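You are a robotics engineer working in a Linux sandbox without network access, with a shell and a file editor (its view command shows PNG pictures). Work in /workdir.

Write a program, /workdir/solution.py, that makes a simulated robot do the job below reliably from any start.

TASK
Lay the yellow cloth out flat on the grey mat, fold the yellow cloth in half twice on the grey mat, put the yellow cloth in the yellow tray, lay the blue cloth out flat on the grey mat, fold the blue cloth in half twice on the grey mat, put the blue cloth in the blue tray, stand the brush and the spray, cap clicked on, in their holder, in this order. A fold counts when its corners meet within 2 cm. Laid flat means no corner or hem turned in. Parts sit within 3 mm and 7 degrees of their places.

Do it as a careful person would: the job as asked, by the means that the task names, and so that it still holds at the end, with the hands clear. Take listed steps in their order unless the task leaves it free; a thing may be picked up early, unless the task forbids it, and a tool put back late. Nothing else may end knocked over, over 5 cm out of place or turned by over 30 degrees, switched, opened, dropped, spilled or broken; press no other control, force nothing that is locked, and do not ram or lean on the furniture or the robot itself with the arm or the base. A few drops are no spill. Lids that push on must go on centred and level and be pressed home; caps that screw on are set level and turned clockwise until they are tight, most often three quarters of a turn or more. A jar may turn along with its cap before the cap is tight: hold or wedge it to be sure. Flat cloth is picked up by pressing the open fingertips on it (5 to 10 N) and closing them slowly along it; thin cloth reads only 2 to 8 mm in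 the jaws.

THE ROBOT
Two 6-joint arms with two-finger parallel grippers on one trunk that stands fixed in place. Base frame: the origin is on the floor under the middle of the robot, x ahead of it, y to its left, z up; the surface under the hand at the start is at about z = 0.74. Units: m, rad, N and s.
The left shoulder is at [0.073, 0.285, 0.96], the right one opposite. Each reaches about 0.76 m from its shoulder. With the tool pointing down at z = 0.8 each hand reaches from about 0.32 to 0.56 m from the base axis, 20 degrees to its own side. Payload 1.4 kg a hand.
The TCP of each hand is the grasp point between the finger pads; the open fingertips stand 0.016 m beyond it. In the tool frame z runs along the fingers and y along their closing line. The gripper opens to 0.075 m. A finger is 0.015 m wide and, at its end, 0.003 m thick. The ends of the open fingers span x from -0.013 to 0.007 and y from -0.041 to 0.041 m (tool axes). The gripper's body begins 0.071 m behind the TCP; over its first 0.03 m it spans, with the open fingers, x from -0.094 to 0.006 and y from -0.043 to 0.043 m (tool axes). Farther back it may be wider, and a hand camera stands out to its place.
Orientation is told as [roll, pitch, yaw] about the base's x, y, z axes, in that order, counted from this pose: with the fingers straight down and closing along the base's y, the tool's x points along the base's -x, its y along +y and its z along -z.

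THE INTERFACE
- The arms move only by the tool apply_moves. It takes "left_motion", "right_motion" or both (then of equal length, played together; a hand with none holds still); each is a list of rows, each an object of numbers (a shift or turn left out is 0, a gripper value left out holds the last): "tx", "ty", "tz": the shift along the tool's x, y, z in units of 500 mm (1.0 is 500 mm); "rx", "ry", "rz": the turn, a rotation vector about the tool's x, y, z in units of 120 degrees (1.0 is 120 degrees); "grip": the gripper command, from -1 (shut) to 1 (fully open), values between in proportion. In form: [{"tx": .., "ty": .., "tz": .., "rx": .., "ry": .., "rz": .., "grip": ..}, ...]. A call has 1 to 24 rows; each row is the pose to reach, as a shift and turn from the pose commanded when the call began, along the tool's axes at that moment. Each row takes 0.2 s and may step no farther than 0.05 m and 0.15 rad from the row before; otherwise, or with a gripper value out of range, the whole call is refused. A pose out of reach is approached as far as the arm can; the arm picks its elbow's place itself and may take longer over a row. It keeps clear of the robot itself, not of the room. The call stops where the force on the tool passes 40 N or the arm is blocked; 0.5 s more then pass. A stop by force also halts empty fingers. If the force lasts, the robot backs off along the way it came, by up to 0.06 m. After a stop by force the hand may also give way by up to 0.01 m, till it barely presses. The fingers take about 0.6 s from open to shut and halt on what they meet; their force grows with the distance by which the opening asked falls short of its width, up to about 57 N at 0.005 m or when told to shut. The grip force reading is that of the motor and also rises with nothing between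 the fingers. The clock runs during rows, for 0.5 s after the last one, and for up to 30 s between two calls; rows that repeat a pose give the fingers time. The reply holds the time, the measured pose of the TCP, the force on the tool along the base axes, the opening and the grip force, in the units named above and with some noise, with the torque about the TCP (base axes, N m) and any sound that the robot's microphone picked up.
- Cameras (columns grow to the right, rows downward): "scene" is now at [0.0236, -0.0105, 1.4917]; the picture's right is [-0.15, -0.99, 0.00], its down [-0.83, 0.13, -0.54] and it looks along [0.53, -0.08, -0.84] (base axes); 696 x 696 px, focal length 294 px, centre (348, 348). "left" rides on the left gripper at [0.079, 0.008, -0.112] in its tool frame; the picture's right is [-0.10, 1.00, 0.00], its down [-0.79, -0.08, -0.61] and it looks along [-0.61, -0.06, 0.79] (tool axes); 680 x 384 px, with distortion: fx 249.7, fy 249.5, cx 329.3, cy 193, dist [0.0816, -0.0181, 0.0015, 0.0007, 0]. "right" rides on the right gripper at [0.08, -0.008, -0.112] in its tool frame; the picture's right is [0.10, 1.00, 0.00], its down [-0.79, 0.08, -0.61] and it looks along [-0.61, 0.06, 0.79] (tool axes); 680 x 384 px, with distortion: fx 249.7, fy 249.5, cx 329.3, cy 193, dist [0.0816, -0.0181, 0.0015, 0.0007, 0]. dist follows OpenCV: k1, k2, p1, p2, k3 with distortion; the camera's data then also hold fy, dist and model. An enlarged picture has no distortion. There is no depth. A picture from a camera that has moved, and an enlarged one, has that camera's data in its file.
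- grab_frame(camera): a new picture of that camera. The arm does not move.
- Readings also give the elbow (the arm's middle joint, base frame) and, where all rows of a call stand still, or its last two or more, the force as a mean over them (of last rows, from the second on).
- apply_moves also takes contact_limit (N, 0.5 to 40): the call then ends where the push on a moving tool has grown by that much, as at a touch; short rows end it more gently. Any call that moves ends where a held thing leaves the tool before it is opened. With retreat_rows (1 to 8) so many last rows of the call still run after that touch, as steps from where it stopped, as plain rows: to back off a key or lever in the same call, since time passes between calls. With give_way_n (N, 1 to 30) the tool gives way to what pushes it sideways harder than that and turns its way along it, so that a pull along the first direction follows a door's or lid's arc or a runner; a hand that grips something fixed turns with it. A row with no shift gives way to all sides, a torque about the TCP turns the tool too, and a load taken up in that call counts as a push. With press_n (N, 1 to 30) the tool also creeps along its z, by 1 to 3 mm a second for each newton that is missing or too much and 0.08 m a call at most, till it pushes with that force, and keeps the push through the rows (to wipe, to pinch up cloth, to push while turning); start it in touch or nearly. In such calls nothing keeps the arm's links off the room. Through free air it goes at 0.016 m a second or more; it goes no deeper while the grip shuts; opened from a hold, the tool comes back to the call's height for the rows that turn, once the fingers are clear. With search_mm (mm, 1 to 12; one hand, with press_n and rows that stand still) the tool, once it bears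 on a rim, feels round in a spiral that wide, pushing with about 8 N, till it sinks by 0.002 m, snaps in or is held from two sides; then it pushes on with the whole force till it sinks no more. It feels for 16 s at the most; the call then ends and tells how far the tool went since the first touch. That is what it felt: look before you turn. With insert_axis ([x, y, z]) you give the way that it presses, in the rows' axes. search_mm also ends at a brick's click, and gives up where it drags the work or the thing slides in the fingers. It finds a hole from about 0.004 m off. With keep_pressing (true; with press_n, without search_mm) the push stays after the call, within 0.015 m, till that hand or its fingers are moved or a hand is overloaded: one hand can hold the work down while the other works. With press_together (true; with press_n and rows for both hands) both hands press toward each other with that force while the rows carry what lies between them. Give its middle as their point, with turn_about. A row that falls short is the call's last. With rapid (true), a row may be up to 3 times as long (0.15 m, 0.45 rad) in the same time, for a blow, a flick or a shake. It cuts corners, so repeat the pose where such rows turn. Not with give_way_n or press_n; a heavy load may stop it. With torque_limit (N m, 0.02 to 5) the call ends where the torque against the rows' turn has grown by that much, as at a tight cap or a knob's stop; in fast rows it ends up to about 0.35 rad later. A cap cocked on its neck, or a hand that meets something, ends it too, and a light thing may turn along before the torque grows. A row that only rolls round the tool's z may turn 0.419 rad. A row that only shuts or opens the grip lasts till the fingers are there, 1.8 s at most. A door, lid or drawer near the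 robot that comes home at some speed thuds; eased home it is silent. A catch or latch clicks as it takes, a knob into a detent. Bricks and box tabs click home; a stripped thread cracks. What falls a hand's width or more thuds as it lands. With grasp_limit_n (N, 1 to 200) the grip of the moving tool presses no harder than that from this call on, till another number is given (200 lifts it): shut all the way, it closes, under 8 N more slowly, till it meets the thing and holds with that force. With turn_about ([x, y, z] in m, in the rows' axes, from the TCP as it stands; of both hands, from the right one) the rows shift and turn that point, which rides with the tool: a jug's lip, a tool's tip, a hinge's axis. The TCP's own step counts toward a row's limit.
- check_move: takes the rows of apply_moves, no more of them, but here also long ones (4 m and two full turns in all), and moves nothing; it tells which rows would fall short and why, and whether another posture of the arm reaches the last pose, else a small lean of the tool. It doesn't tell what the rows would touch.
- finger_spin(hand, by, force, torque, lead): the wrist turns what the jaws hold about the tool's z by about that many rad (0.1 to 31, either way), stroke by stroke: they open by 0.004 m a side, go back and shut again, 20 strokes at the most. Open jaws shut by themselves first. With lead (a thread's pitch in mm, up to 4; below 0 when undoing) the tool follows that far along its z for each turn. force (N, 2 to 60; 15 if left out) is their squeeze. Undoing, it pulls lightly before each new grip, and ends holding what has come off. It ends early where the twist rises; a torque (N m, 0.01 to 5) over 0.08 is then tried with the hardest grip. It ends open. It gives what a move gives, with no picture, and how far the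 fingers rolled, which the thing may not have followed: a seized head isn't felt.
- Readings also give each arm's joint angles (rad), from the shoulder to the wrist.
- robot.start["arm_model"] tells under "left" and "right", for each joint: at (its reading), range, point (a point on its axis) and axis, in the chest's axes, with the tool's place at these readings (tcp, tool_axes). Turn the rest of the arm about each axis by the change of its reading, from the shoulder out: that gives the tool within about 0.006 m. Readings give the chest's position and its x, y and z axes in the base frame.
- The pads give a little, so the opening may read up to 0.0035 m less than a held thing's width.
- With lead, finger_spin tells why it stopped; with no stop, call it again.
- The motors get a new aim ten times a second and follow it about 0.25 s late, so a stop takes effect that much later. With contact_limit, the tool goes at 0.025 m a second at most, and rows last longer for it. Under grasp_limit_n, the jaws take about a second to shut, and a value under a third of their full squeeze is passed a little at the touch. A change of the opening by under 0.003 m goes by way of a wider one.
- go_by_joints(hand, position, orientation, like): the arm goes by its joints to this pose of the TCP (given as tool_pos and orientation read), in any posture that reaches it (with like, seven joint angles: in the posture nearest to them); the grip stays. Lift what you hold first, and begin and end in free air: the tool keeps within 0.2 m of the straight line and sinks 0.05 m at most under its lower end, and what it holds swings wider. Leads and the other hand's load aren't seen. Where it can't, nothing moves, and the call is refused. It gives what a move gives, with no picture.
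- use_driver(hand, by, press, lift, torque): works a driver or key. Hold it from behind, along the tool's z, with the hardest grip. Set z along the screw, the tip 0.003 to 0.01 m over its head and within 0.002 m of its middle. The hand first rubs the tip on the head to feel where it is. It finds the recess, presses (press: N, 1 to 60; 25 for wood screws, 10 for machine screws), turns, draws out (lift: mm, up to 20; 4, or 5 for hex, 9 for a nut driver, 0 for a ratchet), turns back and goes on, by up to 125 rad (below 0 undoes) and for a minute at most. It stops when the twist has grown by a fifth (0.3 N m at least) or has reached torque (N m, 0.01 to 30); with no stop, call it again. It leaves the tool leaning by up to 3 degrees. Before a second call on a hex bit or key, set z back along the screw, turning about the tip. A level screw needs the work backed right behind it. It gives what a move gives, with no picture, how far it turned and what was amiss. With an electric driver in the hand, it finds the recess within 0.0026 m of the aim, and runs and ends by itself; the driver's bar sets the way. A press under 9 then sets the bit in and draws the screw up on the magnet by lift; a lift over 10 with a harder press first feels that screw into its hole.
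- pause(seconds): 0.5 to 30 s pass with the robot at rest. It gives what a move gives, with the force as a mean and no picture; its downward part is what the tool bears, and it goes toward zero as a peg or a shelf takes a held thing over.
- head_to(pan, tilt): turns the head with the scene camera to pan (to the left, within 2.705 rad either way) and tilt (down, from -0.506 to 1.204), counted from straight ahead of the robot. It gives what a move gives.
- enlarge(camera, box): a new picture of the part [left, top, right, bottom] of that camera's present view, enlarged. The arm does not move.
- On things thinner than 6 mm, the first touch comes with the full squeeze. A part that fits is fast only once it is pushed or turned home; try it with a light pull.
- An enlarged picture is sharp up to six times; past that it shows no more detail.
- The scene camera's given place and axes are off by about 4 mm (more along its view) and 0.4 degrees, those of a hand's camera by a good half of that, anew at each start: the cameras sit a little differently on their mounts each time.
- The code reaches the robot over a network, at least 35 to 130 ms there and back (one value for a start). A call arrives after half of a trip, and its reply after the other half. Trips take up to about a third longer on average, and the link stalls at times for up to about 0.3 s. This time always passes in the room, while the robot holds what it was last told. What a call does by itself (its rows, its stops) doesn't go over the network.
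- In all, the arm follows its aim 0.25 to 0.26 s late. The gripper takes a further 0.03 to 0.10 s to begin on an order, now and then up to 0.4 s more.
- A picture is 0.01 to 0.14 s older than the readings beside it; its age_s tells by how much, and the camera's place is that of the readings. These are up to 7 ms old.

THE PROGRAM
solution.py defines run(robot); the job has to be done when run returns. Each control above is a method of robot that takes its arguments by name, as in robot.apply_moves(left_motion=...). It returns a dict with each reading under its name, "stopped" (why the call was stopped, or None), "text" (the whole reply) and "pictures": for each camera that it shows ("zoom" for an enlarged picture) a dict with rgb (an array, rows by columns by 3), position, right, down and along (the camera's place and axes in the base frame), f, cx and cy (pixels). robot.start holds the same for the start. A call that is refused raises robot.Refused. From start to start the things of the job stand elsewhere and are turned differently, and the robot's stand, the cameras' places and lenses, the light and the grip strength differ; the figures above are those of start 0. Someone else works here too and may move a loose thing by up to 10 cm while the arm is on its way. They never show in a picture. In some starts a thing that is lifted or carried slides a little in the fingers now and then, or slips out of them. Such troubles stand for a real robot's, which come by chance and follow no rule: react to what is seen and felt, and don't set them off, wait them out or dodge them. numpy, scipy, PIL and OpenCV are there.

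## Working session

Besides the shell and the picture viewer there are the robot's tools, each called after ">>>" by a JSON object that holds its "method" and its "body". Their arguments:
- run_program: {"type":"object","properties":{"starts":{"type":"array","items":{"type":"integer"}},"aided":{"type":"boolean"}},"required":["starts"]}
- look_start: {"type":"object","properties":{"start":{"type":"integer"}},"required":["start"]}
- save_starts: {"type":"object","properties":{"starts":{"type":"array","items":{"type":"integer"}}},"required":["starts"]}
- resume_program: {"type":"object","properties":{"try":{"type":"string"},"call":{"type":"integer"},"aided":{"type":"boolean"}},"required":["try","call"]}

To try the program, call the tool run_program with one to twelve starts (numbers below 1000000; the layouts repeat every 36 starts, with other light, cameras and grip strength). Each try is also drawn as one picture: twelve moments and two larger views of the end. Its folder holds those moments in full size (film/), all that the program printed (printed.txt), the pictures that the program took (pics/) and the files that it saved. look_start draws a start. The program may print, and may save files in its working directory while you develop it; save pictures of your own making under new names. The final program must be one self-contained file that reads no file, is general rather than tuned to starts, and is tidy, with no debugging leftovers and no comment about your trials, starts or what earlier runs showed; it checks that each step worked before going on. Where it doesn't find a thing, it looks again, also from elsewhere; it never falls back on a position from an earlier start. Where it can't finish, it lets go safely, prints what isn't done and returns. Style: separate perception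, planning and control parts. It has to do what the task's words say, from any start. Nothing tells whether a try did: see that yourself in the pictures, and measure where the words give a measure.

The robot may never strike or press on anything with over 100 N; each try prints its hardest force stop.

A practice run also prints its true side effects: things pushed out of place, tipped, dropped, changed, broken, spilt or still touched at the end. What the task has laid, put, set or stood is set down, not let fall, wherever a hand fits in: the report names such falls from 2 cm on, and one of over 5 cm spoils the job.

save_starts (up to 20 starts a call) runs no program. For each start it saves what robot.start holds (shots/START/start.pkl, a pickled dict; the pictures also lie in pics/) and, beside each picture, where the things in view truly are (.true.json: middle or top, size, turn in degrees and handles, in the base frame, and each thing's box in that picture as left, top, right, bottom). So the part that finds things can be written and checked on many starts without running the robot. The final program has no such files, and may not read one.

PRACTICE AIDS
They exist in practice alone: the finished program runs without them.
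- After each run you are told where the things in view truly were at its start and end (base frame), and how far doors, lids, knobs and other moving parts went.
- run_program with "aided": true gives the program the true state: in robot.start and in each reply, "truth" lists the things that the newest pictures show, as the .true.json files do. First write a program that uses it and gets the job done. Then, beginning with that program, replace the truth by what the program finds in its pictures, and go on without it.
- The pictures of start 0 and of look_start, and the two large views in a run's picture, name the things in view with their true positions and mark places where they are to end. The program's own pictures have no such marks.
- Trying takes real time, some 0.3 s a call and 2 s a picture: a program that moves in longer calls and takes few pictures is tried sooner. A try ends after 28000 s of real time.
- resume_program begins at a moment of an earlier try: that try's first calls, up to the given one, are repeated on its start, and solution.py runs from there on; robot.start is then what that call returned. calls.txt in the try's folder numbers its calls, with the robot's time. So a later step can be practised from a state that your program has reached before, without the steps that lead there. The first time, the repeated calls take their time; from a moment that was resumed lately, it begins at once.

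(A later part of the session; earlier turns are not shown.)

```bash
cd /workdir && cat src/20_calib.py src/30_cloth.py src/60_setup.py
```

```text
# ----------------------------------------------------------------------------
# Perception: the mat, and the cameras' and arms' errors measured against it
# ----------------------------------------------------------------------------

SQUARE = np.array([[-1.0, -1.0], [1.0, -1.0], [1.0, 1.0], [-1.0, 1.0]])


@dataclass
class Square:
    """The mat or a tray."""
    middle: np.ndarray
    yaw: float

    def place(self, offsets):
        return self.middle + turned(offsets, self.yaw)

    def offset(self, places):
        return turned(np.asarray(places, float) - self.middle, -self.yaw)

    def outline(self, count=60):
        """Points along the four edges, and their outward normals."""
        corners = self.place(SQUARE * MAT_HALF)
        points, normals = [], []
        for a, b in zip(corners, np.roll(corners, -1, 0)):
            points += [at(a + share * (b - a)) for share in np.linspace(0.02, 0.98, count)]
            normals += [np.r_[-left_of(unit(b - a)), 0.0]] * count
        return np.array(points), np.array(normals)


def brightness(rgb):
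    return rgb.astype(np.float32).mean(-1)


def saturation(rgb):
    high = rgb.max(-1).astype(np.float32)
    return (high - rgb.min(-1)) / (high + 1)


def find_mat(view):
    """The grey square within a bright rim of table, or None."""
    grid = Grid([0.5, 0.0], [0.45, 0.6], 0.004)
    top = view.sample(view.rgb, grid.points())
    light, plain = np.log(brightness(top) + 5), (saturation(top) < 0.33).astype(np.float32)
    size = int(round(2 * MAT_HALF / grid.step))

    def mean(image, width):
        return ndimage.uniform_filter(image, width, mode="nearest")

    inside = mean(light, size - 3)
    rim = (mean(light, size + 9) * (size + 9) ** 2 - mean(light, size + 1) * (size + 1) ** 2) / (16 * size + 80)
    spread = np.sqrt(np.maximum(mean(light ** 2, size - 3) - inside ** 2, 0))
    score = (rim - inside - spread) * mean(plain, size - 3)
    row, column = np.unravel_index(score.argmax(), score.shape)
    return Square(grid.place([column, row]), 0.0) if score.max() > 0.15 else None


def match_mat_edges(view, pose, points, normals, radius, hidden):
    """For each outline point, the nearest step from grey mat to bright table."""
    pixels = view.project(points, pose)
    tangent = view.project(points + 0.002 * np.cross(normals, UP), pose) - pixels
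    across = tangent[:, ::-1] * [1, -1] / (np.linalg.norm(tangent, axis=1, keepdims=True) + 1e-9)
    across *= np.sign(((view.project(points + 0.002 * normals, pose) - pixels) * across).sum(1))[:, None]
    steps = np.arange(-radius - 3, radius + 3.1, 0.5)
    line = np.moveaxis(pixels[:, None] + steps[None, :, None] * across[:, None], -1, 0)[::-1]
    light = ndimage.map_coordinates(brightness(view.rgb), line, order=1, cval=np.nan)
    tint = ndimage.map_coordinates(np.maximum(saturation(view.rgb), hidden), line, order=1, cval=1.0)
    contrast = np.nan_to_num((light[:, 10:] - light[:, :-10]) / (light[:, 10:] + light[:, :-10] + 1))
    fitting = (contrast > 0.15) & (tint[:, 10:] < 0.3) & (tint[:, :-10] < 0.35) & (light[:, :-10] > 30)
    slope = np.nan_to_num(light[:, 6:-4] - light[:, 4:-6]) * fitting
    peak = slope.max(1, keepdims=True)
    near = abs(np.arange(slope.shape[1]) - slope.argmax(1)[:, None]) < 5
    weight = np.clip(slope - 0.3 * peak, 0, None) * near + 1e-12
    shift = (weight * steps[5:-5]).sum(1) / weight.sum(1)
    found = (peak[:, 0] > 6) & ((points - pose.p) @ pose.R[:, 2] > 0.05)
    return points[found], (pixels + shift[:, None] * across)[found], across[found]


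def fit_camera_to_mat(view, mat, radii, hidden=0.0):
    """The camera's pose by the mat's edges and how sure it is (information matrix), or None."""
    outline = mat.outline()
    change = np.zeros(6)

    def pose(x):
        return Pose(view.pose.p + x[3:], rot(x[:3]) @ view.pose.R)

    for radius in radii:
        points, pixels, across = match_mat_edges(view, pose(change), *outline, radius, hidden)
        if len(points) < 60:
            return None

        def residuals(x):
            gaps = ((view.project(points, pose(x)) - pixels) * across).sum(1)
            return np.r_[gaps, x[:3] / 0.12, x[3:] / 0.03]

        fit = least_squares(residuals, change, loss="soft_l1" if radius > 10 else "cauchy",
                            f_scale=max(0.5, radius / 10))
        change = fit.x
    if (abs(fit.fun[:-6]) < 0.6).sum() < max(60, 0.7 * len(points)):
        return None
    return pose(change), fit.jac.T @ fit.jac / 0.3 ** 2


def gripper_shadow(view):
    """Where the open gripper stands in its own camera's picture."""
    hull = np.array([[262, 155], [278, 155], [282, 270], [388, 270], [388, 145], [412, 145], [565, 280],
                     [565, 384], [115, 384], [115, 280]])
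    return cv2.fillPoly(np.zeros(view.rgb.shape[:2], np.float32), [hull], 1.0)


@dataclass
class Sighting:
    """One picture of the mat from a hand: what was read and what was measured."""
    reading: Pose
    told: Pose
    seen: Pose
    information: np.ndarray


def fingertip_pixels(view):
    """The ends of the two dark fingers in an enlarged picture of them against the wall, or None."""
    light = cv2.GaussianBlur(brightness(view.rgb), (0, 0), 0.8)
    labels, _ = ndimage.label(light < 0.45 * (np.median(light[:60]) + np.percentile(light, 8)))
    tips = []
    for bottom in np.array_split(labels[-1], 2):
        if not bottom.any():
            return None
        rows, columns = np.nonzero(labels == np.bincount(bottom[bottom > 0]).argmax())
        end = rows < rows.min() + 8
        tips.append([columns[end].mean(), rows[end].mean()])
    return np.array(tips)


def fingertip_gaps(view, reading, width):
    """A function of the arm's errors: how far the fingertips are seen from where they are, or None."""
    pixels = fingertip_pixels(view)
    if pixels is None:
        return None
    rays = view.rays(pixels) @ view.pose.R @ view.told.R.T @ reading.R
    place = reading.R.T @ (view.told.p - reading.p)
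    known = np.array([[0.0047, side * (width / 2 + 0.002)] for side in (-1, 1)])

    def gaps(errors):
        origin, true_rays = place + errors[15:18], rays @ rot(errors[12:15]).T
        seen = origin + true_rays * (TIP[2] - origin[2]) / true_rays[:, 2:]
        return (seen[:, :2] - known).ravel() / 0.0003

    return gaps if abs(gaps(np.zeros(18))).max() < 40 else None


def fit_arm_errors(arm, sightings, fingertips=None):
    """The arm's errors that best explain the sightings, and the fingertips' places in a picture."""
    prior = np.repeat([0.03, 0.012, 0.01, 0.004, 0.0025], [6, 3, 3, 3, 3])
    play = np.diag(np.repeat([0.002, 0.0006], 3) ** 2)
    weights = [np.linalg.cholesky(np.linalg.inv(np.linalg.inv(s.information) + play)).T for s in sightings]

    def residuals(errors):
        gaps = [errors / prior]
        for sighting, weight in zip(sightings, weights):
            camera = arm.true_camera(sighting.reading, sighting.told, errors)
            gaps.append(weight @ np.r_[rot_vector(sighting.seen.R @ camera.R.T), sighting.seen.p - camera.p])
        if fingertips:
            gaps.append(fingertips(errors))
        return np.concatenate(gaps)

    return least_squares(residuals, arm.errors, x_scale=prior, loss="soft_l1", f_scale=2.0).x

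# ----------------------------------------------------------------------------
# Perception: trays and cloths
# ----------------------------------------------------------------------------

COLOURS = {"yellow": (24, 122), "blue": (106, 95)}  # hue, least saturation
TRAY_HALF, TRAY_RIM, TRAY_FLOOR = 0.088, 0.02, 0.004
CLOTH_HEIGHT = 0.002


def colour_mask(view, colour):
    hue, least = COLOURS[colour]
    hsv = cv2.cvtColor(cv2.GaussianBlur(view.rgb, (0, 0), 0.7), cv2.COLOR_RGB2HSV).astype(np.float32)
    return ((abs(wrap(hsv[..., 0] - hue, 180)) < 11) & (hsv[..., 1] > least) & (hsv[..., 2] > 25)).astype(np.uint8)


def hull_mask(view, points):
    hull = cv2.convexHull(np.round(view.project(points) * 8).astype(np.int32))
    return cv2.fillConvexPoly(np.zeros(view.rgb.shape[:2], np.uint8), hull, 1, shift=3)


def tray_box(tray, margin=0.0):
    return [at(place, height) for place in tray.place(SQUARE * (TRAY_HALF + margin)) for height in (0.0, TRAY_RIM)]


def find_tray(view, colour):
    """The square of this colour that has a tray's size, or None."""
    mask = colour_mask(view, colour).astype(np.float32)
    grid = Grid(view.on_level(np.array(mask.shape[::-1]) / 2), 0.45, 0.003)
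    top = view.sample(mask, grid.points(TRAY_RIM / 2))
    size, best = int(2 * TRAY_HALF / grid.step), (0.0, None)
    for yaw in np.radians(np.arange(-45, 45, 5)):
        turn = cv2.getRotationMatrix2D(tuple((np.array(top.shape) - 1) / 2), -np.degrees(yaw), 1.0)
        upright = cv2.warpAffine(top, turn, top.shape)
        inside, near, far = (cv2.blur(upright, (n, n)) * n * n for n in (size - 2, size + 4, size + 10))
        score = 3 * inside / (size - 2) ** 2 - 2 - (far - near) / (12 * size + 84)
        row, column = np.unravel_index(score.argmax(), score.shape)
        pixel = cv2.invertAffineTransform(turn) @ [column, row, 1]
        best = max(best, (score.max(), Square(grid.place(pixel), yaw)), key=lambda pair: pair[0])
    return refine_tray(view, mask, best[1]) if best[0] > 0.35 else None


def refine_tray(view, mask, tray):
    """Fit the tray's silhouette to the mask's border."""
    inner = cv2.distanceTransform(mask.astype(np.uint8), cv2.DIST_L2, 5)
    distance = cv2.distanceTransform(1 - mask.astype(np.uint8), cv2.DIST_L2, 5) - inner
    shares = np.linspace(0.12, 0.88, 15)[:, None]

    def gaps(x):
        square, points = Square(x[:2], x[2]), []
        corners = square.place(SQUARE * TRAY_HALF)
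        for a, b in zip(corners, np.roll(corners, -1, 0)):
            faces_camera = left_of(b - a) @ (view.pose.p[:2] - a) < 0
            points += [at(place, 0.002 if faces_camera else TRAY_RIM) for place in a + shares * (b - a)]
        return ndimage.map_coordinates(distance, view.project(points).T[::-1], order=1, mode="nearest")

    x = least_squares(gaps, [*tray.middle, tray.yaw], loss="cauchy", f_scale=2.0, x_scale=[0.01, 0.01, 0.1],
                      diff_step=None).x
    return Square(x[:2], x[2])


def resampled(loop, step=0.001):
    closed = np.vstack([loop, loop[:1]])
    length = np.r_[0, np.cumsum(np.linalg.norm(np.diff(closed, axis=0), axis=1))]
    marks = np.arange(0, length[-1], step)
    return np.stack([np.interp(marks, length, closed[:, k]) for k in (0, 1)], 1)


def signed_area(loop):
    return 0.5 * float(np.sum(loop[:, 0] * np.roll(loop[:, 1], -1) - loop[:, 1] * np.roll(loop[:, 0], -1)))


@dataclass
class Corner:
    """A sharp turn of a cloth's outline, which runs counterclockwise."""
    place: np.ndarray
    index: int
    edges: np.ndarray  # directions of the outline's two arms: the one before, the one after
    lengths: np.ndarray  # how far they run straight
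    angle: float
    square: float  # near 1 for a sharp right angle
    quality: float  # near 1 if it also lies flat and single

    @property
    def inward(self):
        return unit(self.edges.sum(0))


class Cloth:
    """A cloth as one picture shows it, laid onto the table's plane."""

    def __init__(self, view, mask, hidden, height):
        self.view, self.mask, self.height = view, mask, height
        contour = max(cv2.findContours(mask, cv2.RETR_EXTERNAL, cv2.CHAIN_APPROX_NONE)[0], key=len)[:, 0]
        contour = ndimage.gaussian_filter1d(contour.astype(float), 1.0, axis=0, mode="wrap")
        outline = resampled(view.on_level(contour, height)[:, :2])
        self.outline = outline if signed_area(outline) > 0 else outline[::-1]
        self.area = signed_area(self.outline)
        self.grid = Grid((outline.min(0) + outline.max(0)) / 2, np.ptp(outline, axis=0) / 2 + 0.02, 0.001)
        self.filled = cv2.fillPoly(np.zeros(self.grid.shape, np.uint8),
                                   [np.round(self.grid.pixel(outline)).astype(np.int32)], 1)
        self.depth = cv2.distanceTransform(self.filled, cv2.DIST_L2, 5) * self.grid.step
        self.middle = self.grid.place(np.argwhere(self.filled).mean(0)[::-1])
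        self.top = view.sample(view.rgb, self.grid.points(height))
        self.creases = self._creases()
        pixels = np.round(view.project([at(place, height) for place in self.outline])).astype(int)
        pixels = np.clip(pixels, 0, np.array(mask.shape[::-1]) - 1)
        self.cut = cv2.dilate(hidden, np.ones((9, 9), np.uint8))[pixels[:, 1], pixels[:, 0]] > 0
        self.corners = self._corners()

    def _creases(self):
        """The steepness of the shading within the outline, in shares of the brightness per millimetre."""
        inside = (self.depth > 0.0025).astype(np.float32)
        light = np.log(self.top.max(-1).astype(np.float32) + 5)
        smooth = cv2.GaussianBlur(light * inside, (0, 0), 1.5) / (cv2.GaussianBlur(inside, (0, 0), 1.5) + 1e-6)
        return np.hypot(*np.gradient(smooth)) * inside

    def stretch(self, index, first, last):
        return self.outline[np.arange(index + first, index + last, np.sign(last - first)) % len(self.outline)]

    def _angles(self, span):
        before, after = (np.roll(self.outline, k, 0) - self.outline for k in (span, -span))
        return (np.arctan2(*before.T[::-1]) - np.arctan2(*after.T[::-1])) % (2 * np.pi)

    def _straight(self, index, way):
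        """How far the outline runs from this point without leaving its chord."""
        arm = self.stretch(index, 2 * way, min(400, len(self.outline) // 2) * way)
        for count in range(10, len(arm), 3):
            if abs((arm[:count] - arm[0]) @ left_of(unit(arm[count] - arm[0]))).max() > 0.0015 + 1.5e-5 * count:
                return norm(arm[count - 3] - self.outline[index])
        return norm(arm[-1] - self.outline[index])

    def _corners(self):
        sharp, wide = self._angles(9), self._angles(30)
        turn = sharp + self._angles(18)
        peaks = (turn == ndimage.minimum_filter1d(turn, 21, mode="wrap")) & (sharp < 2.5)
        corners = []
        for index in np.nonzero(peaks & ~ndimage.maximum_filter1d(self.cut, 21, mode="wrap"))[0]:
            arms = [self.stretch(index, 3 * way, 22 * way) for way in (-1, 1)]
            edges = np.array([unit(arm[-7:].mean(0) - arm[:7].mean(0)) for arm in arms])
            angle = (heading(edges[0]) - heading(edges[1])) % (2 * np.pi)
            place = self.outline[index]
            if 0.5 < angle < 2.4:
                normals = np.array([left_of(edge) for edge in edges])
                meeting = np.linalg.solve(normals, [n @ arm.mean(0) for n, arm in zip(normals, arms)])
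                place = meeting if norm(meeting - place) < 0.005 else place
            shape = np.array([(sharp[index] - 1.68) / 0.3, (angle - np.pi / 2) / 0.25, (wide[index] - np.pi / 2) / 0.35])
            near = (np.linalg.norm(self.grid.points()[..., :2] - place, axis=-1) < 0.04) & (self.depth > 0.003)
            creased = np.percentile(self.creases[near], 92) if near.any() else 1.0
            square = float(np.exp(-shape @ shape / 4))
            lengths = np.array([self._straight(index, way) for way in (-1, 1)])
            corners.append(Corner(place, int(index), edges, lengths, angle, square, square / (1 + (creased / 0.03) ** 2)))
        return corners


class Quad:
    """Four straight hems fitted to a cloth's outline, counterclockwise."""

    def __init__(self, cloth):
        outline = cloth.outline
        corners = cv2.boxPoints(cv2.minAreaRect(outline.astype(np.float32))).astype(float)
        corners = corners if signed_area(corners) > 0 else corners[::-1]
        for _ in range(3):
            shares, insets = self._measure(corners, outline)
            lines = []
            for k, start in enumerate(corners):
                mine = (abs(insets).argmin(0) == k) & (abs(shares[k] - 0.5) < 0.4)
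                points = outline[mine] if mine.sum() > 10 else np.array([start, corners[(k + 1) % 4]])
                line = cv2.fitLine((1000 * points).astype(np.float32), cv2.DIST_HUBER, 0, 0.01, 0.01).ravel()
                lines.append([*left_of(line[:2]), left_of(line[:2]) @ line[2:] / 1000])
            pairs = np.stack([np.roll(lines, 1, 0), lines], 1)
            if abs(np.linalg.det(pairs[..., :2])).min() < 0.5:
                break
            corners = np.linalg.solve(pairs[..., :2], pairs[..., 2:])[..., 0]
        shares, insets = self._measure(corners, outline)
        self.corners, self.middle = corners, corners.mean(0)
        self.lengths = np.linalg.norm(np.roll(corners, -1, 0) - corners, axis=1)
        self.midpoints = (np.roll(corners, -1, 0) + corners) / 2
        self.corner_gaps = np.maximum(np.linalg.norm(outline[:, None] - corners, axis=-1).min(0), 0.0)
        self.hem_gaps = np.array([np.max(abs(insets[k]), initial=0.0,
                                         where=(abs(insets).argmin(0) == k) & (abs(shares[k] - 0.5) < 0.4))
                                  for k in range(4)])

    @staticmethod
    def _measure(corners, points):
        """For each hem and point: how far along the hem it lies, as a share, and how far inside."""
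        hems = np.roll(corners, -1, 0) - corners
        offsets = points - corners[:, None]
        lengths = np.linalg.norm(hems, axis=1, keepdims=True) + 1e-9
        return ((offsets * hems[:, None]).sum(-1) / lengths ** 2,
                (offsets * (hems[:, ::-1] * [-1, 1])[:, None]).sum(-1) / lengths)

    def inward(self, k):
        return unit(unit(self.corners[k - 1] - self.corners[k]) + unit(self.corners[(k + 1) % 4] - self.corners[k]))


def find_cloth(view, colour, tray=None, hidden=None, height=CLOTH_HEIGHT):
    """The largest patch of this colour outside its tray, or None."""
    hidden = np.zeros(view.rgb.shape[:2], np.uint8) if hidden is None else hidden.astype(np.uint8)
    hidden[[0, -1]] = hidden[:, [0, -1]] = 1
    if tray is not None:
        hidden |= hull_mask(view, tray_box(tray, 0.004))
    mask = cv2.morphologyEx(colour_mask(view, colour) & (1 - hidden), cv2.MORPH_OPEN, np.ones((2, 2), np.uint8))
    mask = np.maximum(mask, np.roll(mask, -1, (0, 1))) & colour_mask(view, colour) & (1 - hidden)
    count, labels, stats, _ = cv2.connectedComponentsWithStats(mask)
    if count < 2 or stats[1:, cv2.CC_STAT_AREA].max() < 600:
        return None
    return Cloth(view, (labels == 1 + stats[1:, cv2.CC_STAT_AREA].argmax()).astype(np.uint8), hidden, height)



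def sighting_poses(arm, mat):
    """Hand poses of varied posture from which the camera sees most of the mat."""
    wishes = [(-0.16, 0.08, 0.20, 0.1, 0.15), (-0.08, 0.07, 0.15, 1.3, 0.15), (-0.05, 0.10, 0.13, 0.7, 0.45),
              (-0.14, -0.04, 0.16, 0.0, 0.35), (-0.02, 0.00, 0.13, 1.0, 0.10), (-0.12, 0.02, 0.21, 0.6, 0.20),
              (-0.10, 0.13, 0.14, 0.9, 0.05)]
    poses = []
    for x, y, height, yaw, lean in wishes:
        point = at(mat.place([x, y * arm.side]), height)
        point[0] = max(point[0], 0.26)
        options = (Pose(point, tool_axes(-arm.side * yaw, lean + more)) for more in np.arange(0, 0.5, 0.05))
        poses += list(itertools.islice((pose for pose in options if arm.margin(pose) > 0.15), 1))
    return poses


def set_up(motion, cameras):
    """Clear the view, find the mat and calibrate the scene camera and both arms against it."""
    motion.move({hand: [parking_pose(hand)] for hand in HANDS}, openings=dict.fromkeys(HANDS, FULL_OPENING))
    for pan, tilt in ((-0.1, 1.0), (0.1, 0.9), (-0.3, 0.9)):
        motion.call("head_to", pan=pan, tilt=tilt)
        mat = find_mat(cameras.whole("scene"))
        view = mat and cameras.scene(mat.middle, MAT_HALF + 0.04)
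        fit = mat and fit_camera_to_mat(view, mat, (25, 12, 5, 3))
        if fit:
            break
    else:
        raise Failed("the mat was not found")
    shift = (view.told.p - fit[0].p) * [1, 1, 0]
    mat.middle = mat.middle + shift[:2]
    cameras.correction = Pose(fit[0].p + shift - view.told.p, fit[0].R @ view.told.R.T)
    cameras.wide["scene"].pose = fit[0].moved(shift)
    for hand in HANDS:
        arm, sightings = motion.arms[hand], []
        fingertips = fingertip_gaps(cameras.enlarged(hand, [250, 120, 420, 216]), motion.reading(hand),
                                    motion.width(hand))
        for pose in sighting_poses(arm, mat):
            motion.travel({hand: [pose]})
            view = cameras.whole(hand)
            fit = fit_camera_to_mat(view, mat, (32, 15, 6, 3), gripper_shadow(view))
            if fit:
                sightings.append(Sighting(motion.reading(hand), view.told, *fit))
                arm.errors = fit_arm_errors(arm, sightings, fingertips)
        DBG(hand, len(sightings), 'sightings, last err', fit and np.degrees(rot_vector(fit[0].R @ view.pose.R.T)).round(2), fit and ((fit[0].p - view.pose.p) * 1e3).round(1), bool(fingertips))
        if len(sightings) < 3:
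            raise Failed(f"the {hand} camera does not see the mat")
        motion.travel({hand: [parking_pose(hand)]})
    return mat
```

```bash
cd /workdir && cat src/40_plan.py src/45_clothplan.py
```

```text
# ----------------------------------------------------------------------------
# Planning: the room, and hand poses in it
# ----------------------------------------------------------------------------

JOINT_MARGIN, ARM_GAP, ROOM_GAP = 0.12, 0.02, 0.012
MOST_LEAN = 0.7
PINCH_OPENING = 0.04


class Room:
    """Both arms and what they must keep clear of."""

    PLATE = np.array([0.203, 0.447, 0.008])  # the plate under the arms: front edge, half width, half thickness
    PLATE_HEIGHT, ARM_FOOT = 0.88, 0.07
    LEFT_LIMIT = 0.475  # of the work space, from the mat's middle

    def __init__(self, arms, mat):
        self.arms, self.mat = arms, mat
        self.things = {}

    def gap(self, hand, pose, opening=PINCH_OPENING, ignore=()):
        """The least room between this arm and anything but the other arm."""
        arm = self.arms[hand]
        balls = arm.balls(pose, opening)
        x, y, z, radius = balls.T
        beyond = np.maximum(np.c_[x, abs(y), abs(z - self.PLATE_HEIGHT)] - self.PLATE, 0)
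        foot = np.hypot(np.hypot(x - arm.base[0], y - arm.base[1]), np.maximum(z - 1.0, 0)) - self.ARM_FOOT
        gaps = [(np.linalg.norm(beyond, axis=1) - radius).min(), (foot - radius).min(),
                (self.mat.middle[1] + self.LEFT_LIMIT - y - radius).min(),
                (z - radius - TABLE)[len(FINGER_BALLS):].min()]
        low = balls[z - radius < TABLE + 0.12]
        return min(gaps + [clearance(low, thing) for name, thing in self.things.items() if name not in ignore and len(low)])

    def allows(self, hand, *poses, least=ROOM_GAP, **options):
        return all(self.arms[hand].margin(pose) > JOINT_MARGIN and self.gap(hand, pose, **options) > least
                   for pose in poses)

    def apart(self, poses, least=ARM_GAP):
        return len(poses) < 2 or clearance(*(self.arms[hand].balls(poses[hand]) for hand in HANDS)) > least

    def swing_is_free(self, starts, ends):
        """Whether the arms can turn their joints evenly from these poses to those."""
        joints = {hand: np.linspace(self.arms[hand].joints(starts[hand]), self.arms[hand].joints(ends[hand]), 14)
                  for hand in ends}
        for k in range(12, 0, -1):
            poses = {hand: self.arms[hand].chain(joints[hand][k])[0] for hand in ends}
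            if not self.apart(poses, 0.01) or any(self.gap(hand, pose) < 0.006 for hand, pose in poses.items()):
                return False
        return True

    def way_in(self, poses):
        """Poses to pass between the parking places and these, or None."""
        parked = {hand: parking_pose(hand) for hand in poses}
        if self.swing_is_free(parked, poses):
            return []
        for rise, aside, ahead in itertools.product((0.07, 0.14, 0.2), (0.0, 0.05), (0.0, 0.05)):
            via = {hand: self.raised(hand, pose, [ahead, SIDE[hand] * aside, rise]) for hand, pose in poses.items()}
            if all(via.values()) and self.swing_is_free(via, poses) and self.swing_is_free(parked, via):
                return [via]
        return None

    def raised(self, hand, pose, shift, **options):
        """The fingertips shifted so, with the hand tilted outward as far as the arm needs; or None."""
        outward = unit(pose.p[:2] - self.arms[hand].base[:2])
        poses = (tip_pose(pose.tip + shift, tilted(tilt * outward) @ pose.R) for tilt in np.arange(0, 0.9, 0.05))
        return next((pose for pose in poses if self.allows(hand, pose, **options)), None)


def rim_balls(tray):
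    return np.array([[*at(place, TRAY_RIM - 0.002), -0.003] for place in resampled(tray.place(SQUARE * TRAY_HALF), 0.012)])


def column_balls(place, radius, height):
    return np.array([[*at(place, z), radius] for z in np.arange(height - radius / 2, 0, -radius)])


def parking_pose(hand):
    return Pose(np.array([0.33, 0.29 if hand == "left" else -0.34, 1.14]), tool_axes(0.0, 0.75))


def tilted(tilt):
    """The turn that makes downward fingers point toward tilt, by the angle that is its length."""
    return rot(np.r_[-left_of(tilt), 0.0])


@dataclass
class Pinch:
    """Where and how a hand sets its open fingertips on the table."""
    place: np.ndarray
    yaw: float
    lean: float
    opening: float = PINCH_OPENING
    anchor: float = 0.0  # 1 or -1: the finger on that side of the tool's y stays put as the jaws close
    roll: float = 0.0  # lifts the finger on the tool's +y side

    def pose(self, height=0.0, width=None):
        """The hand's pose, so high above the table, when the jaws have closed to this width."""
        closed = 0.0 if width is None else self.opening - width
        place = self.place + self.anchor * closed / 2 * left_of(along(self.yaw))
        axes = rot(np.r_[self.roll * along(self.yaw), 0.0]) @ tool_axes(self.yaw, self.lean)
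        return tip_pose(at(place, height + 0.005 * abs(np.sin(self.lean))), axes)


@dataclass
class Hold:
    """Where a hand holds cloth in the air; tilt is the level direction of its fingers, times the angle."""
    point: np.ndarray
    yaw: float
    tilt: np.ndarray

    def pose(self):
        return tip_pose(self.point, tilted(self.tilt) @ tool_axes(self.yaw))


def azimuth(room, hand, place):
    return heading(place[:2] - room.arms[hand].base[:2])


def own_turn(room, hand, place, yaw):
    """The same direction, counted within half a turn of the arm's own."""
    return azimuth(room, hand, place) + wrap(yaw - azimuth(room, hand, place))


def reachable_hold(room, hand, point, yaw, tilt=(0.0, 0.0)):
    """The hold nearest to the wished one that the arm can take, or None."""
    bearing = azimuth(room, hand, point)
    yaw = float(np.clip(yaw, bearing - 1.8, bearing + 1.8))
    for more in sorted(np.arange(-0.6, 1.3, 0.1), key=abs):
        hold = Hold(point, yaw, np.asarray(tilt) + more * along(bearing))
        if room.allows(hand, hold.pose()):
            return hold
    return None


def pair_of_holds(room, points, yaws, tilts):
    """Holds for both hands near the wished tilts, but leaning apart as far as it takes; or None."""
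    across = unit(points["left"][:2] - points["right"][:2])
    for spread, outward in sorted(itertools.product(np.arange(0.0, 0.9, 0.15), (0.0, 0.3, 0.6)), key=norm):
        holds = {hand: reachable_hold(room, hand, points[hand], yaws[hand], tilts[hand] - SIDE[hand] * spread * across
                                      + outward * along(azimuth(room, hand, points[hand]))) for hand in HANDS}
        if not all(holds.values()):
            return None
        if room.apart({hand: hold.pose() for hand, hold in holds.items()}):
            return holds
    return None


def leaning_pinches(room, hand, places, yaw, **options):
    """For each lean at which the hand can set its fingertips down at all these places, those pinches; best first."""
    leans = sorted(np.arange(-0.4, MOST_LEAN + 0.01, 0.1), key=lambda lean: abs(lean - 0.12))
    rows = ([Pinch(place, own_turn(room, hand, places[0], yaw), lean, **options) for place in places] for lean in leans)
    return [row for row in rows if room.allows(hand, *(pinch.pose() for pinch in row), row[-1].pose(0.04))]


def pinch_place(cloth, target, yaw, opening=PINCH_OPENING, inset=0.002):
    """The place nearest to the target at which both fingertips stand on the cloth, or None."""
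    places = Grid(target, 0.05, 0.002).points()[..., :2].reshape(-1, 2)
    feet = turned(SQUARE * [0.005, opening / 2 + 0.002], yaw)
    places = places[cloth.grid.look_up(cloth.depth, places[:, None] + feet).min(1) >= inset]
    return places[np.linalg.norm(places - target, axis=1).argmin()] if len(places) else None


def pinch_options(room, hand, cloth, target, yaws, yaw_cost, opening=PINCH_OPENING):
    """The pinches near a point of the cloth that the hand can take, each with its cost, the cheapest first."""
    options = []
    for yaw in yaws:
        place = pinch_place(cloth, target, yaw, opening)
        for pinch, in [] if place is None else leaning_pinches(room, hand, [place], yaw, opening=opening):
            options.append((yaw_cost(pinch.yaw) + 2 * (pinch.lean - 0.1) ** 2 + 20 * norm(place - target), pinch))
    return sorted(options, key=lambda option: option[0])


def pair_of_pinches(room, options, most=40):
    """The cheapest pair among both hands' options that the arms can get to, and its cost; or None."""
    balls = {hand: [room.arms[hand].balls(pinch.pose()) for _, pinch in options[hand][:most]] for hand in HANDS}
    pairs = sorted(itertools.product(*(range(len(balls[hand])) for hand in HANDS)),
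                   key=lambda pair: options["left"][pair[0]][0] + options["right"][pair[1]][0])
    apart = ((left, right) for left, right in pairs if clearance(balls["left"][left], balls["right"][right]) > ARM_GAP)
    for left, right in itertools.islice(apart, 6):
        chosen = {"left": options["left"][left], "right": options["right"][right]}
        if room.way_in({hand: pinch.pose(0.04) for hand, (_, pinch) in chosen.items()}) is not None:
            return sum(cost for cost, _ in chosen.values()), {hand: pinch for hand, (_, pinch) in chosen.items()}
    return None


# ----------------------------------------------------------------------------
# Planning: spreading, folding and stowing a cloth
# ----------------------------------------------------------------------------

CLOTH_SIDE = 0.25


@dataclass
class Carry:
    """A pinch by one or both hands, the way they then go, and how they let go."""
    pinches: dict
    way: list  # poses per hand, step by step
    onward: np.ndarray  # the direction in which the cloth is laid down
    spread: dict = None  # per hand, the pinch that is undone to draw the pleat out


def spreading(room, hand, inner, yaw, onward, opening=PINCH_OPENING):
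    """Ways to open the jaws on the table while the inner finger stays at this place."""
    anchor = -np.sign(left_of(along(yaw)) @ onward)
    end = inner - anchor * opening / 2 * left_of(along(yaw))
    return [row[-1] for row in leaning_pinches(room, hand, [inner - 0.035 * onward, end], yaw, anchor=anchor, opening=opening)
            if abs(row[-1].yaw - yaw) < 1e-6]


def pair_way(room, stations, yaws, leans):
    """Both hands' poses along stations of (middle, height, gap, turn), or None."""
    way = []
    for middle, height, gap, turn in stations:
        points = {hand: at(middle + SIDE[hand] * gap / 2 * along(np.pi / 2 + turn), height) for hand in HANDS}
        holds = pair_of_holds(room, points, {hand: yaws[hand] + turn for hand in HANDS},
                              {hand: leans[hand] * along(yaws[hand] + turn) for hand in HANDS})
        if holds is None:
            return None
        way.append({hand: hold.pose() for hand, hold in holds.items()})
    return way


def rising(start, end, count=3):
    """Stations from one to the other that gain their height early."""
    return [tuple(a + (min(1.0, 1.5 * share) if k == 1 else share) * (b - a) for k, (a, b) in enumerate(zip(start, end)))
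            for share in np.linspace(0, 1, count + 1)]


def laying(length):
    """How far short of its end, and how high, a hand goes that lays down cloth hanging so long."""
    return [(length + 0.045, length + 0.04), (length + 0.015, length - 0.005), (length / 2 + 0.015, length / 2),
            (0.025, 0.02), (0.0, 0.004)]


def station_of(pinches, height):
    across = pinches["left"].place - pinches["right"].place
    return (pinches["left"].place + pinches["right"].place) / 2, height, norm(across), wrap(heading(across) - np.pi / 2)


def plan_hang(room, cloth, first, second, targets, length=CLOTH_SIDE, style=(1.57, 0.009, 0.016, 0.046, 0.0)):
    """Lift the cloth by two corners that follow each other, and lay it down at one of the targets."""
    plans = []
    slant, inset_along, inset_across, opening, stretch = style
    for way, corners in ((1.0, {"right": first, "left": second}), (-1.0, {"left": first, "right": second})):
        if abs(wrap(heading(corners["left"].place - corners["right"].place) - np.pi / 2)) > 1.7:
            continue
        hems = {hand: corner.edges[int(corner is first)] for hand, corner in corners.items()}
        zero = {hand: heading(hems[hand]) + SIDE[hand] * np.pi / 2 for hand in HANDS}
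        options = {}
        for hand in HANDS:
            best = zero[hand] - way * SIDE[hand] * slant
            offset = np.array([inset_along, inset_across]) + (opening / 2 * along(slant) if inset_along else 0)
            options[hand] = pinch_options(
                room, hand, cloth, corners[hand].place + offset[0] * hems[hand] - offset[1] * way * along(zero[hand]),
                [best + turn + half for turn in (-0.25, 0, 0.25) for half in (0, np.pi)],
                lambda yaw: 8 * wrap(yaw - best, np.pi) ** 2 + 3 * max(0, abs(wrap(yaw - zero[hand] + SIDE[hand] * 0.7)) - 1.7), opening)
        pair = pair_of_pinches(room, options)
        if pair is None:
            continue
        cost, pinches = pair
        yaws = {hand: wrap(pinches[hand].yaw - zero[hand] + SIDE[hand] * 0.7) - SIDE[hand] * 0.7 for hand in HANDS}
        held = {}
        for hand, pinch in pinches.items():
            fingers = pinch.place + np.outer([-1, 1], left_of(along(pinch.yaw))) * pinch.opening / 2
            held[hand] = turned(max(fingers - corners[hand].place, key=norm), -zero[hand])
        gap = length + stretch - sum(abs(point[1]) for point in held.values())
        inset = np.mean([abs(point[0]) for point in held.values()])
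        hang, onward = CLOTH_SIDE - inset, np.array([way, 0.0])
        for rank, target in enumerate(targets):
            end = target + onward * (CLOTH_SIDE / 2 - inset)
            spreads = [spreading(room, hand, end + [0, SIDE[hand] * gap / 2], yaws[hand], onward, opening) for hand in HANDS]
            spread = next(({"left": left, "right": right} for left, right in itertools.product(*spreads)
                           if room.apart({"left": left.pose(0, 0), "right": right.pose(0, 0)})), None)
            stations = [(end - onward * short, height, gap, 0.0) for short, height in laying(hang)[:3] + [(0.022, 0.052)]]
            start = station_of(pinches, 0.04)
            lifting = rising((*start[:2], min(start[2], gap), start[3]), stations[0])
            poses = spread and pair_way(room, lifting + stations[1:], yaws, {hand: spread[hand].lean for hand in HANDS})
            if poses:
                plans.append((cost + 0.2 * rank + 0.3 * abs(start[3]), Carry(pinches, poses, onward, spread)))
                break
    return min(plans, key=lambda plan: plan[0], default=None)


def plan_drag(room, hand, cloth, corner, route, height):
    """Draw the cloth by a corner along a route, and lay that corner out at its end."""
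    onward = unit(route[-1] - route[-2] if len(route) > 1 else route[0] - corner.place)
    turn = wrap(heading(onward) - heading(-corner.inward))
    best = heading(corner.inward) + np.pi / 2
    options = pinch_options(room, hand, cloth, corner.place,
                            [best + more + half for more in (-0.6, -0.3, 0, 0.3, 0.6) for half in (0, np.pi)],
                            lambda yaw: 2 * wrap(yaw - best, np.pi) ** 2)
    for _, pinch in options[:12]:
        for share in (1.0, 0.7, 0.4):
            spreads = spreading(room, hand, route[-1], pinch.yaw + share * turn, onward)
            if not spreads:
                continue
            places = [pinch.place, *route[:-1], route[-1] - 0.022 * onward]
            holds = [reachable_hold(room, hand, at(place, z), pinch.yaw + k / (len(places) - 1) * share * turn)
                     for k, (place, z) in enumerate(zip(places, np.broadcast_to(height, len(places))))]
            if all(holds):
                way = [pinch.pose(0.03), *(hold.pose() for hold in holds)]
                return Carry({hand: pinch}, [{hand: pose} for pose in way], onward, {hand: spreads[0]})
    return None


def fold_pinches(room, ends, insets, opening):
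    """The best pair of pinches, closing across the line between these ends, and its cost; or None."""
    line = unit(ends[0] - ends[1])
    places = sorted([ends[0] - insets[0] * line, ends[1] + insets[1] * line], key=lambda place: -place[1])
    options = {hand: sorted(((2 * (pinch.lean - 0.1) ** 2 + 0.1 * abs(pinch.yaw - azimuth(room, hand, place)), pinch)
                             for yaw in (heading(line), heading(-line))
                             for pinch, in leaning_pinches(room, hand, [place], yaw, opening=opening)),
                            key=lambda option: option[0])
               for hand, place in zip(HANDS, places)}
    return pair_of_pinches(room, options)


def plan_fold(room, pinches, length, target, onward):
    """Lift a cloth double by pinches on its middle line and lay it down with its middle at target; or None."""
    start, pleat = station_of(pinches, 0.03), pinches["left"].opening / 2
    gap, turn = start[2] + 0.003, start[3] + wrap(heading(onward) - start[3], np.pi)
    yaws = {hand: pinches[hand].yaw - start[3] for hand in HANDS}
    hang = length / 2 - pleat
    end = target + onward * (hang - length / 4)
    stations = [(start[0], hang + 0.025, gap, start[3])] + [(end - onward * short, height, gap, turn)
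                                                            for short, height in laying(hang)]
    way = pair_way(room, stations + [(end + onward * (pleat + 0.008), 0.008, gap, turn)], yaws,
                   {hand: pinch.lean for hand, pinch in pinches.items()})
    return way and Carry(pinches, [{hand: pinch.pose(0.03) for hand, pinch in pinches.items()}] + way, onward)


def fold_places(mat, onward, toward):
    """Places on the mat for the middle of a once-folded cloth whose fold leads onward, the nearest to toward first."""
    free = MAT_HALF - 0.012 - CLOTH_SIDE * (abs(onward) / 4 + abs(onward[::-1]) / 2)
    places = [mat.place(free * share) for share in itertools.product((-1, 0, 1), (-1, -0.5, 0, 0.5, 1))]
    return sorted(places, key=lambda place: norm(place - toward))


def plan_first_fold(room, quad, side, second):
    """Fold the flat cloth and lay it turned so that both hands can take it for the second fold; or None."""
    k = int(abs(quad.midpoints[:2, 1] - quad.midpoints[2:, 1]).argmax())
    pair = fold_pinches(room, quad.midpoints[[k, k + 2]], (0.012, 0.012), PINCH_OPENING)
    for count in (3, 8) if pair else ():
        for angle in np.radians([60, 70, 50, 80, 90, 100, -60, -70, -80, -90, -100]) * side:
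            for target in fold_places(room.mat, along(angle), np.array([0.42, 0.0]))[:count]:
                ends = target + np.outer([1, -1], along(angle)) * CLOTH_SIDE / 4
                if all(fold_pinches(room, ends + [shift, 0], *second) for shift in (0.008, -0.008)):
                    plan = plan_fold(room, pair[1], CLOTH_SIDE, target, along(angle))
                    if plan:
                        return plan
    return None


def plan_second_fold(room, spine, hem, length, side, insets, opening):
    """Fold the once-folded cloth across and lay it with its closed corner toward the tray on that side; or None."""
    pair = fold_pinches(room, [spine, hem], insets, opening)
    if pair is None:
        return None
    holder = min(HANDS, key=lambda hand: norm(pair[1][hand].place - spine))
    angles = [0.0, 0.3, -0.3] if SIDE[holder] == side else [side * 1.2, side * 0.9, side * 0.6, side * 0.3, 0.0]
    for angle, (x, y) in itertools.product(angles, [(-0.04, 0.06), (-0.04, 0.0), (0.02, 0.05), (0.02, 0.0), (-0.06, -0.06), (0.05, 0.0)]):
        plan = plan_fold(room, pair[1], length, room.mat.place([x, side * y]), along(angle))
        if plan:
            return plan
    return None


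def plan_stow(room, hand, corner, inward, tray, kind, height):
    """Draw the folded cloth by its closed corner over the rim and along the tray's diagonal; or None."""
    onward = max((unit(turned(c, tray.yaw)) for c in SQUARE), key=lambda way: way @ unit(tray.middle - room.mat.middle))
    across, inset, opening, roll = kind
    for half in sorted((0, np.pi), key=lambda half: abs(wrap(heading(inward) + (0 if across else np.pi / 2) + half - azimuth(room, hand, corner)))):
        yaw = heading(inward) + (0 if across else np.pi / 2) + half
        anchor = 0.0 if across else np.sign(left_of(along(yaw)) @ inward)
        held = inset + (0 if across else opening / 2)
        for pinch, in leaning_pinches(room, hand, [corner + inset * inward], yaw, opening=opening, anchor=anchor, roll=-anchor * roll)[:1]:
            end = tray.middle + onward * (CLOTH_SIDE / 8 ** 0.5 - held + 0.008)
            turn = wrap(heading(onward) - heading(-inward))
            start = pinch.pose(0.03, 0.0).tip[:2]
            route = [(start - 0.01 * inward, height, 0.0), (end - 0.17 * onward, height, turn), (end - 0.08 * onward, height, turn),
                     (end - 0.015 * onward, 0.03, turn), (end, TRAY_FLOOR + 0.006, turn)]
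            holds = [reachable_hold(room, hand, at(place, z), pinch.yaw + more) for place, z, more in route]
            if all(holds):
                return Carry({hand: pinch}, [{hand: hold.pose()} for hold in holds], onward)
    return None
```

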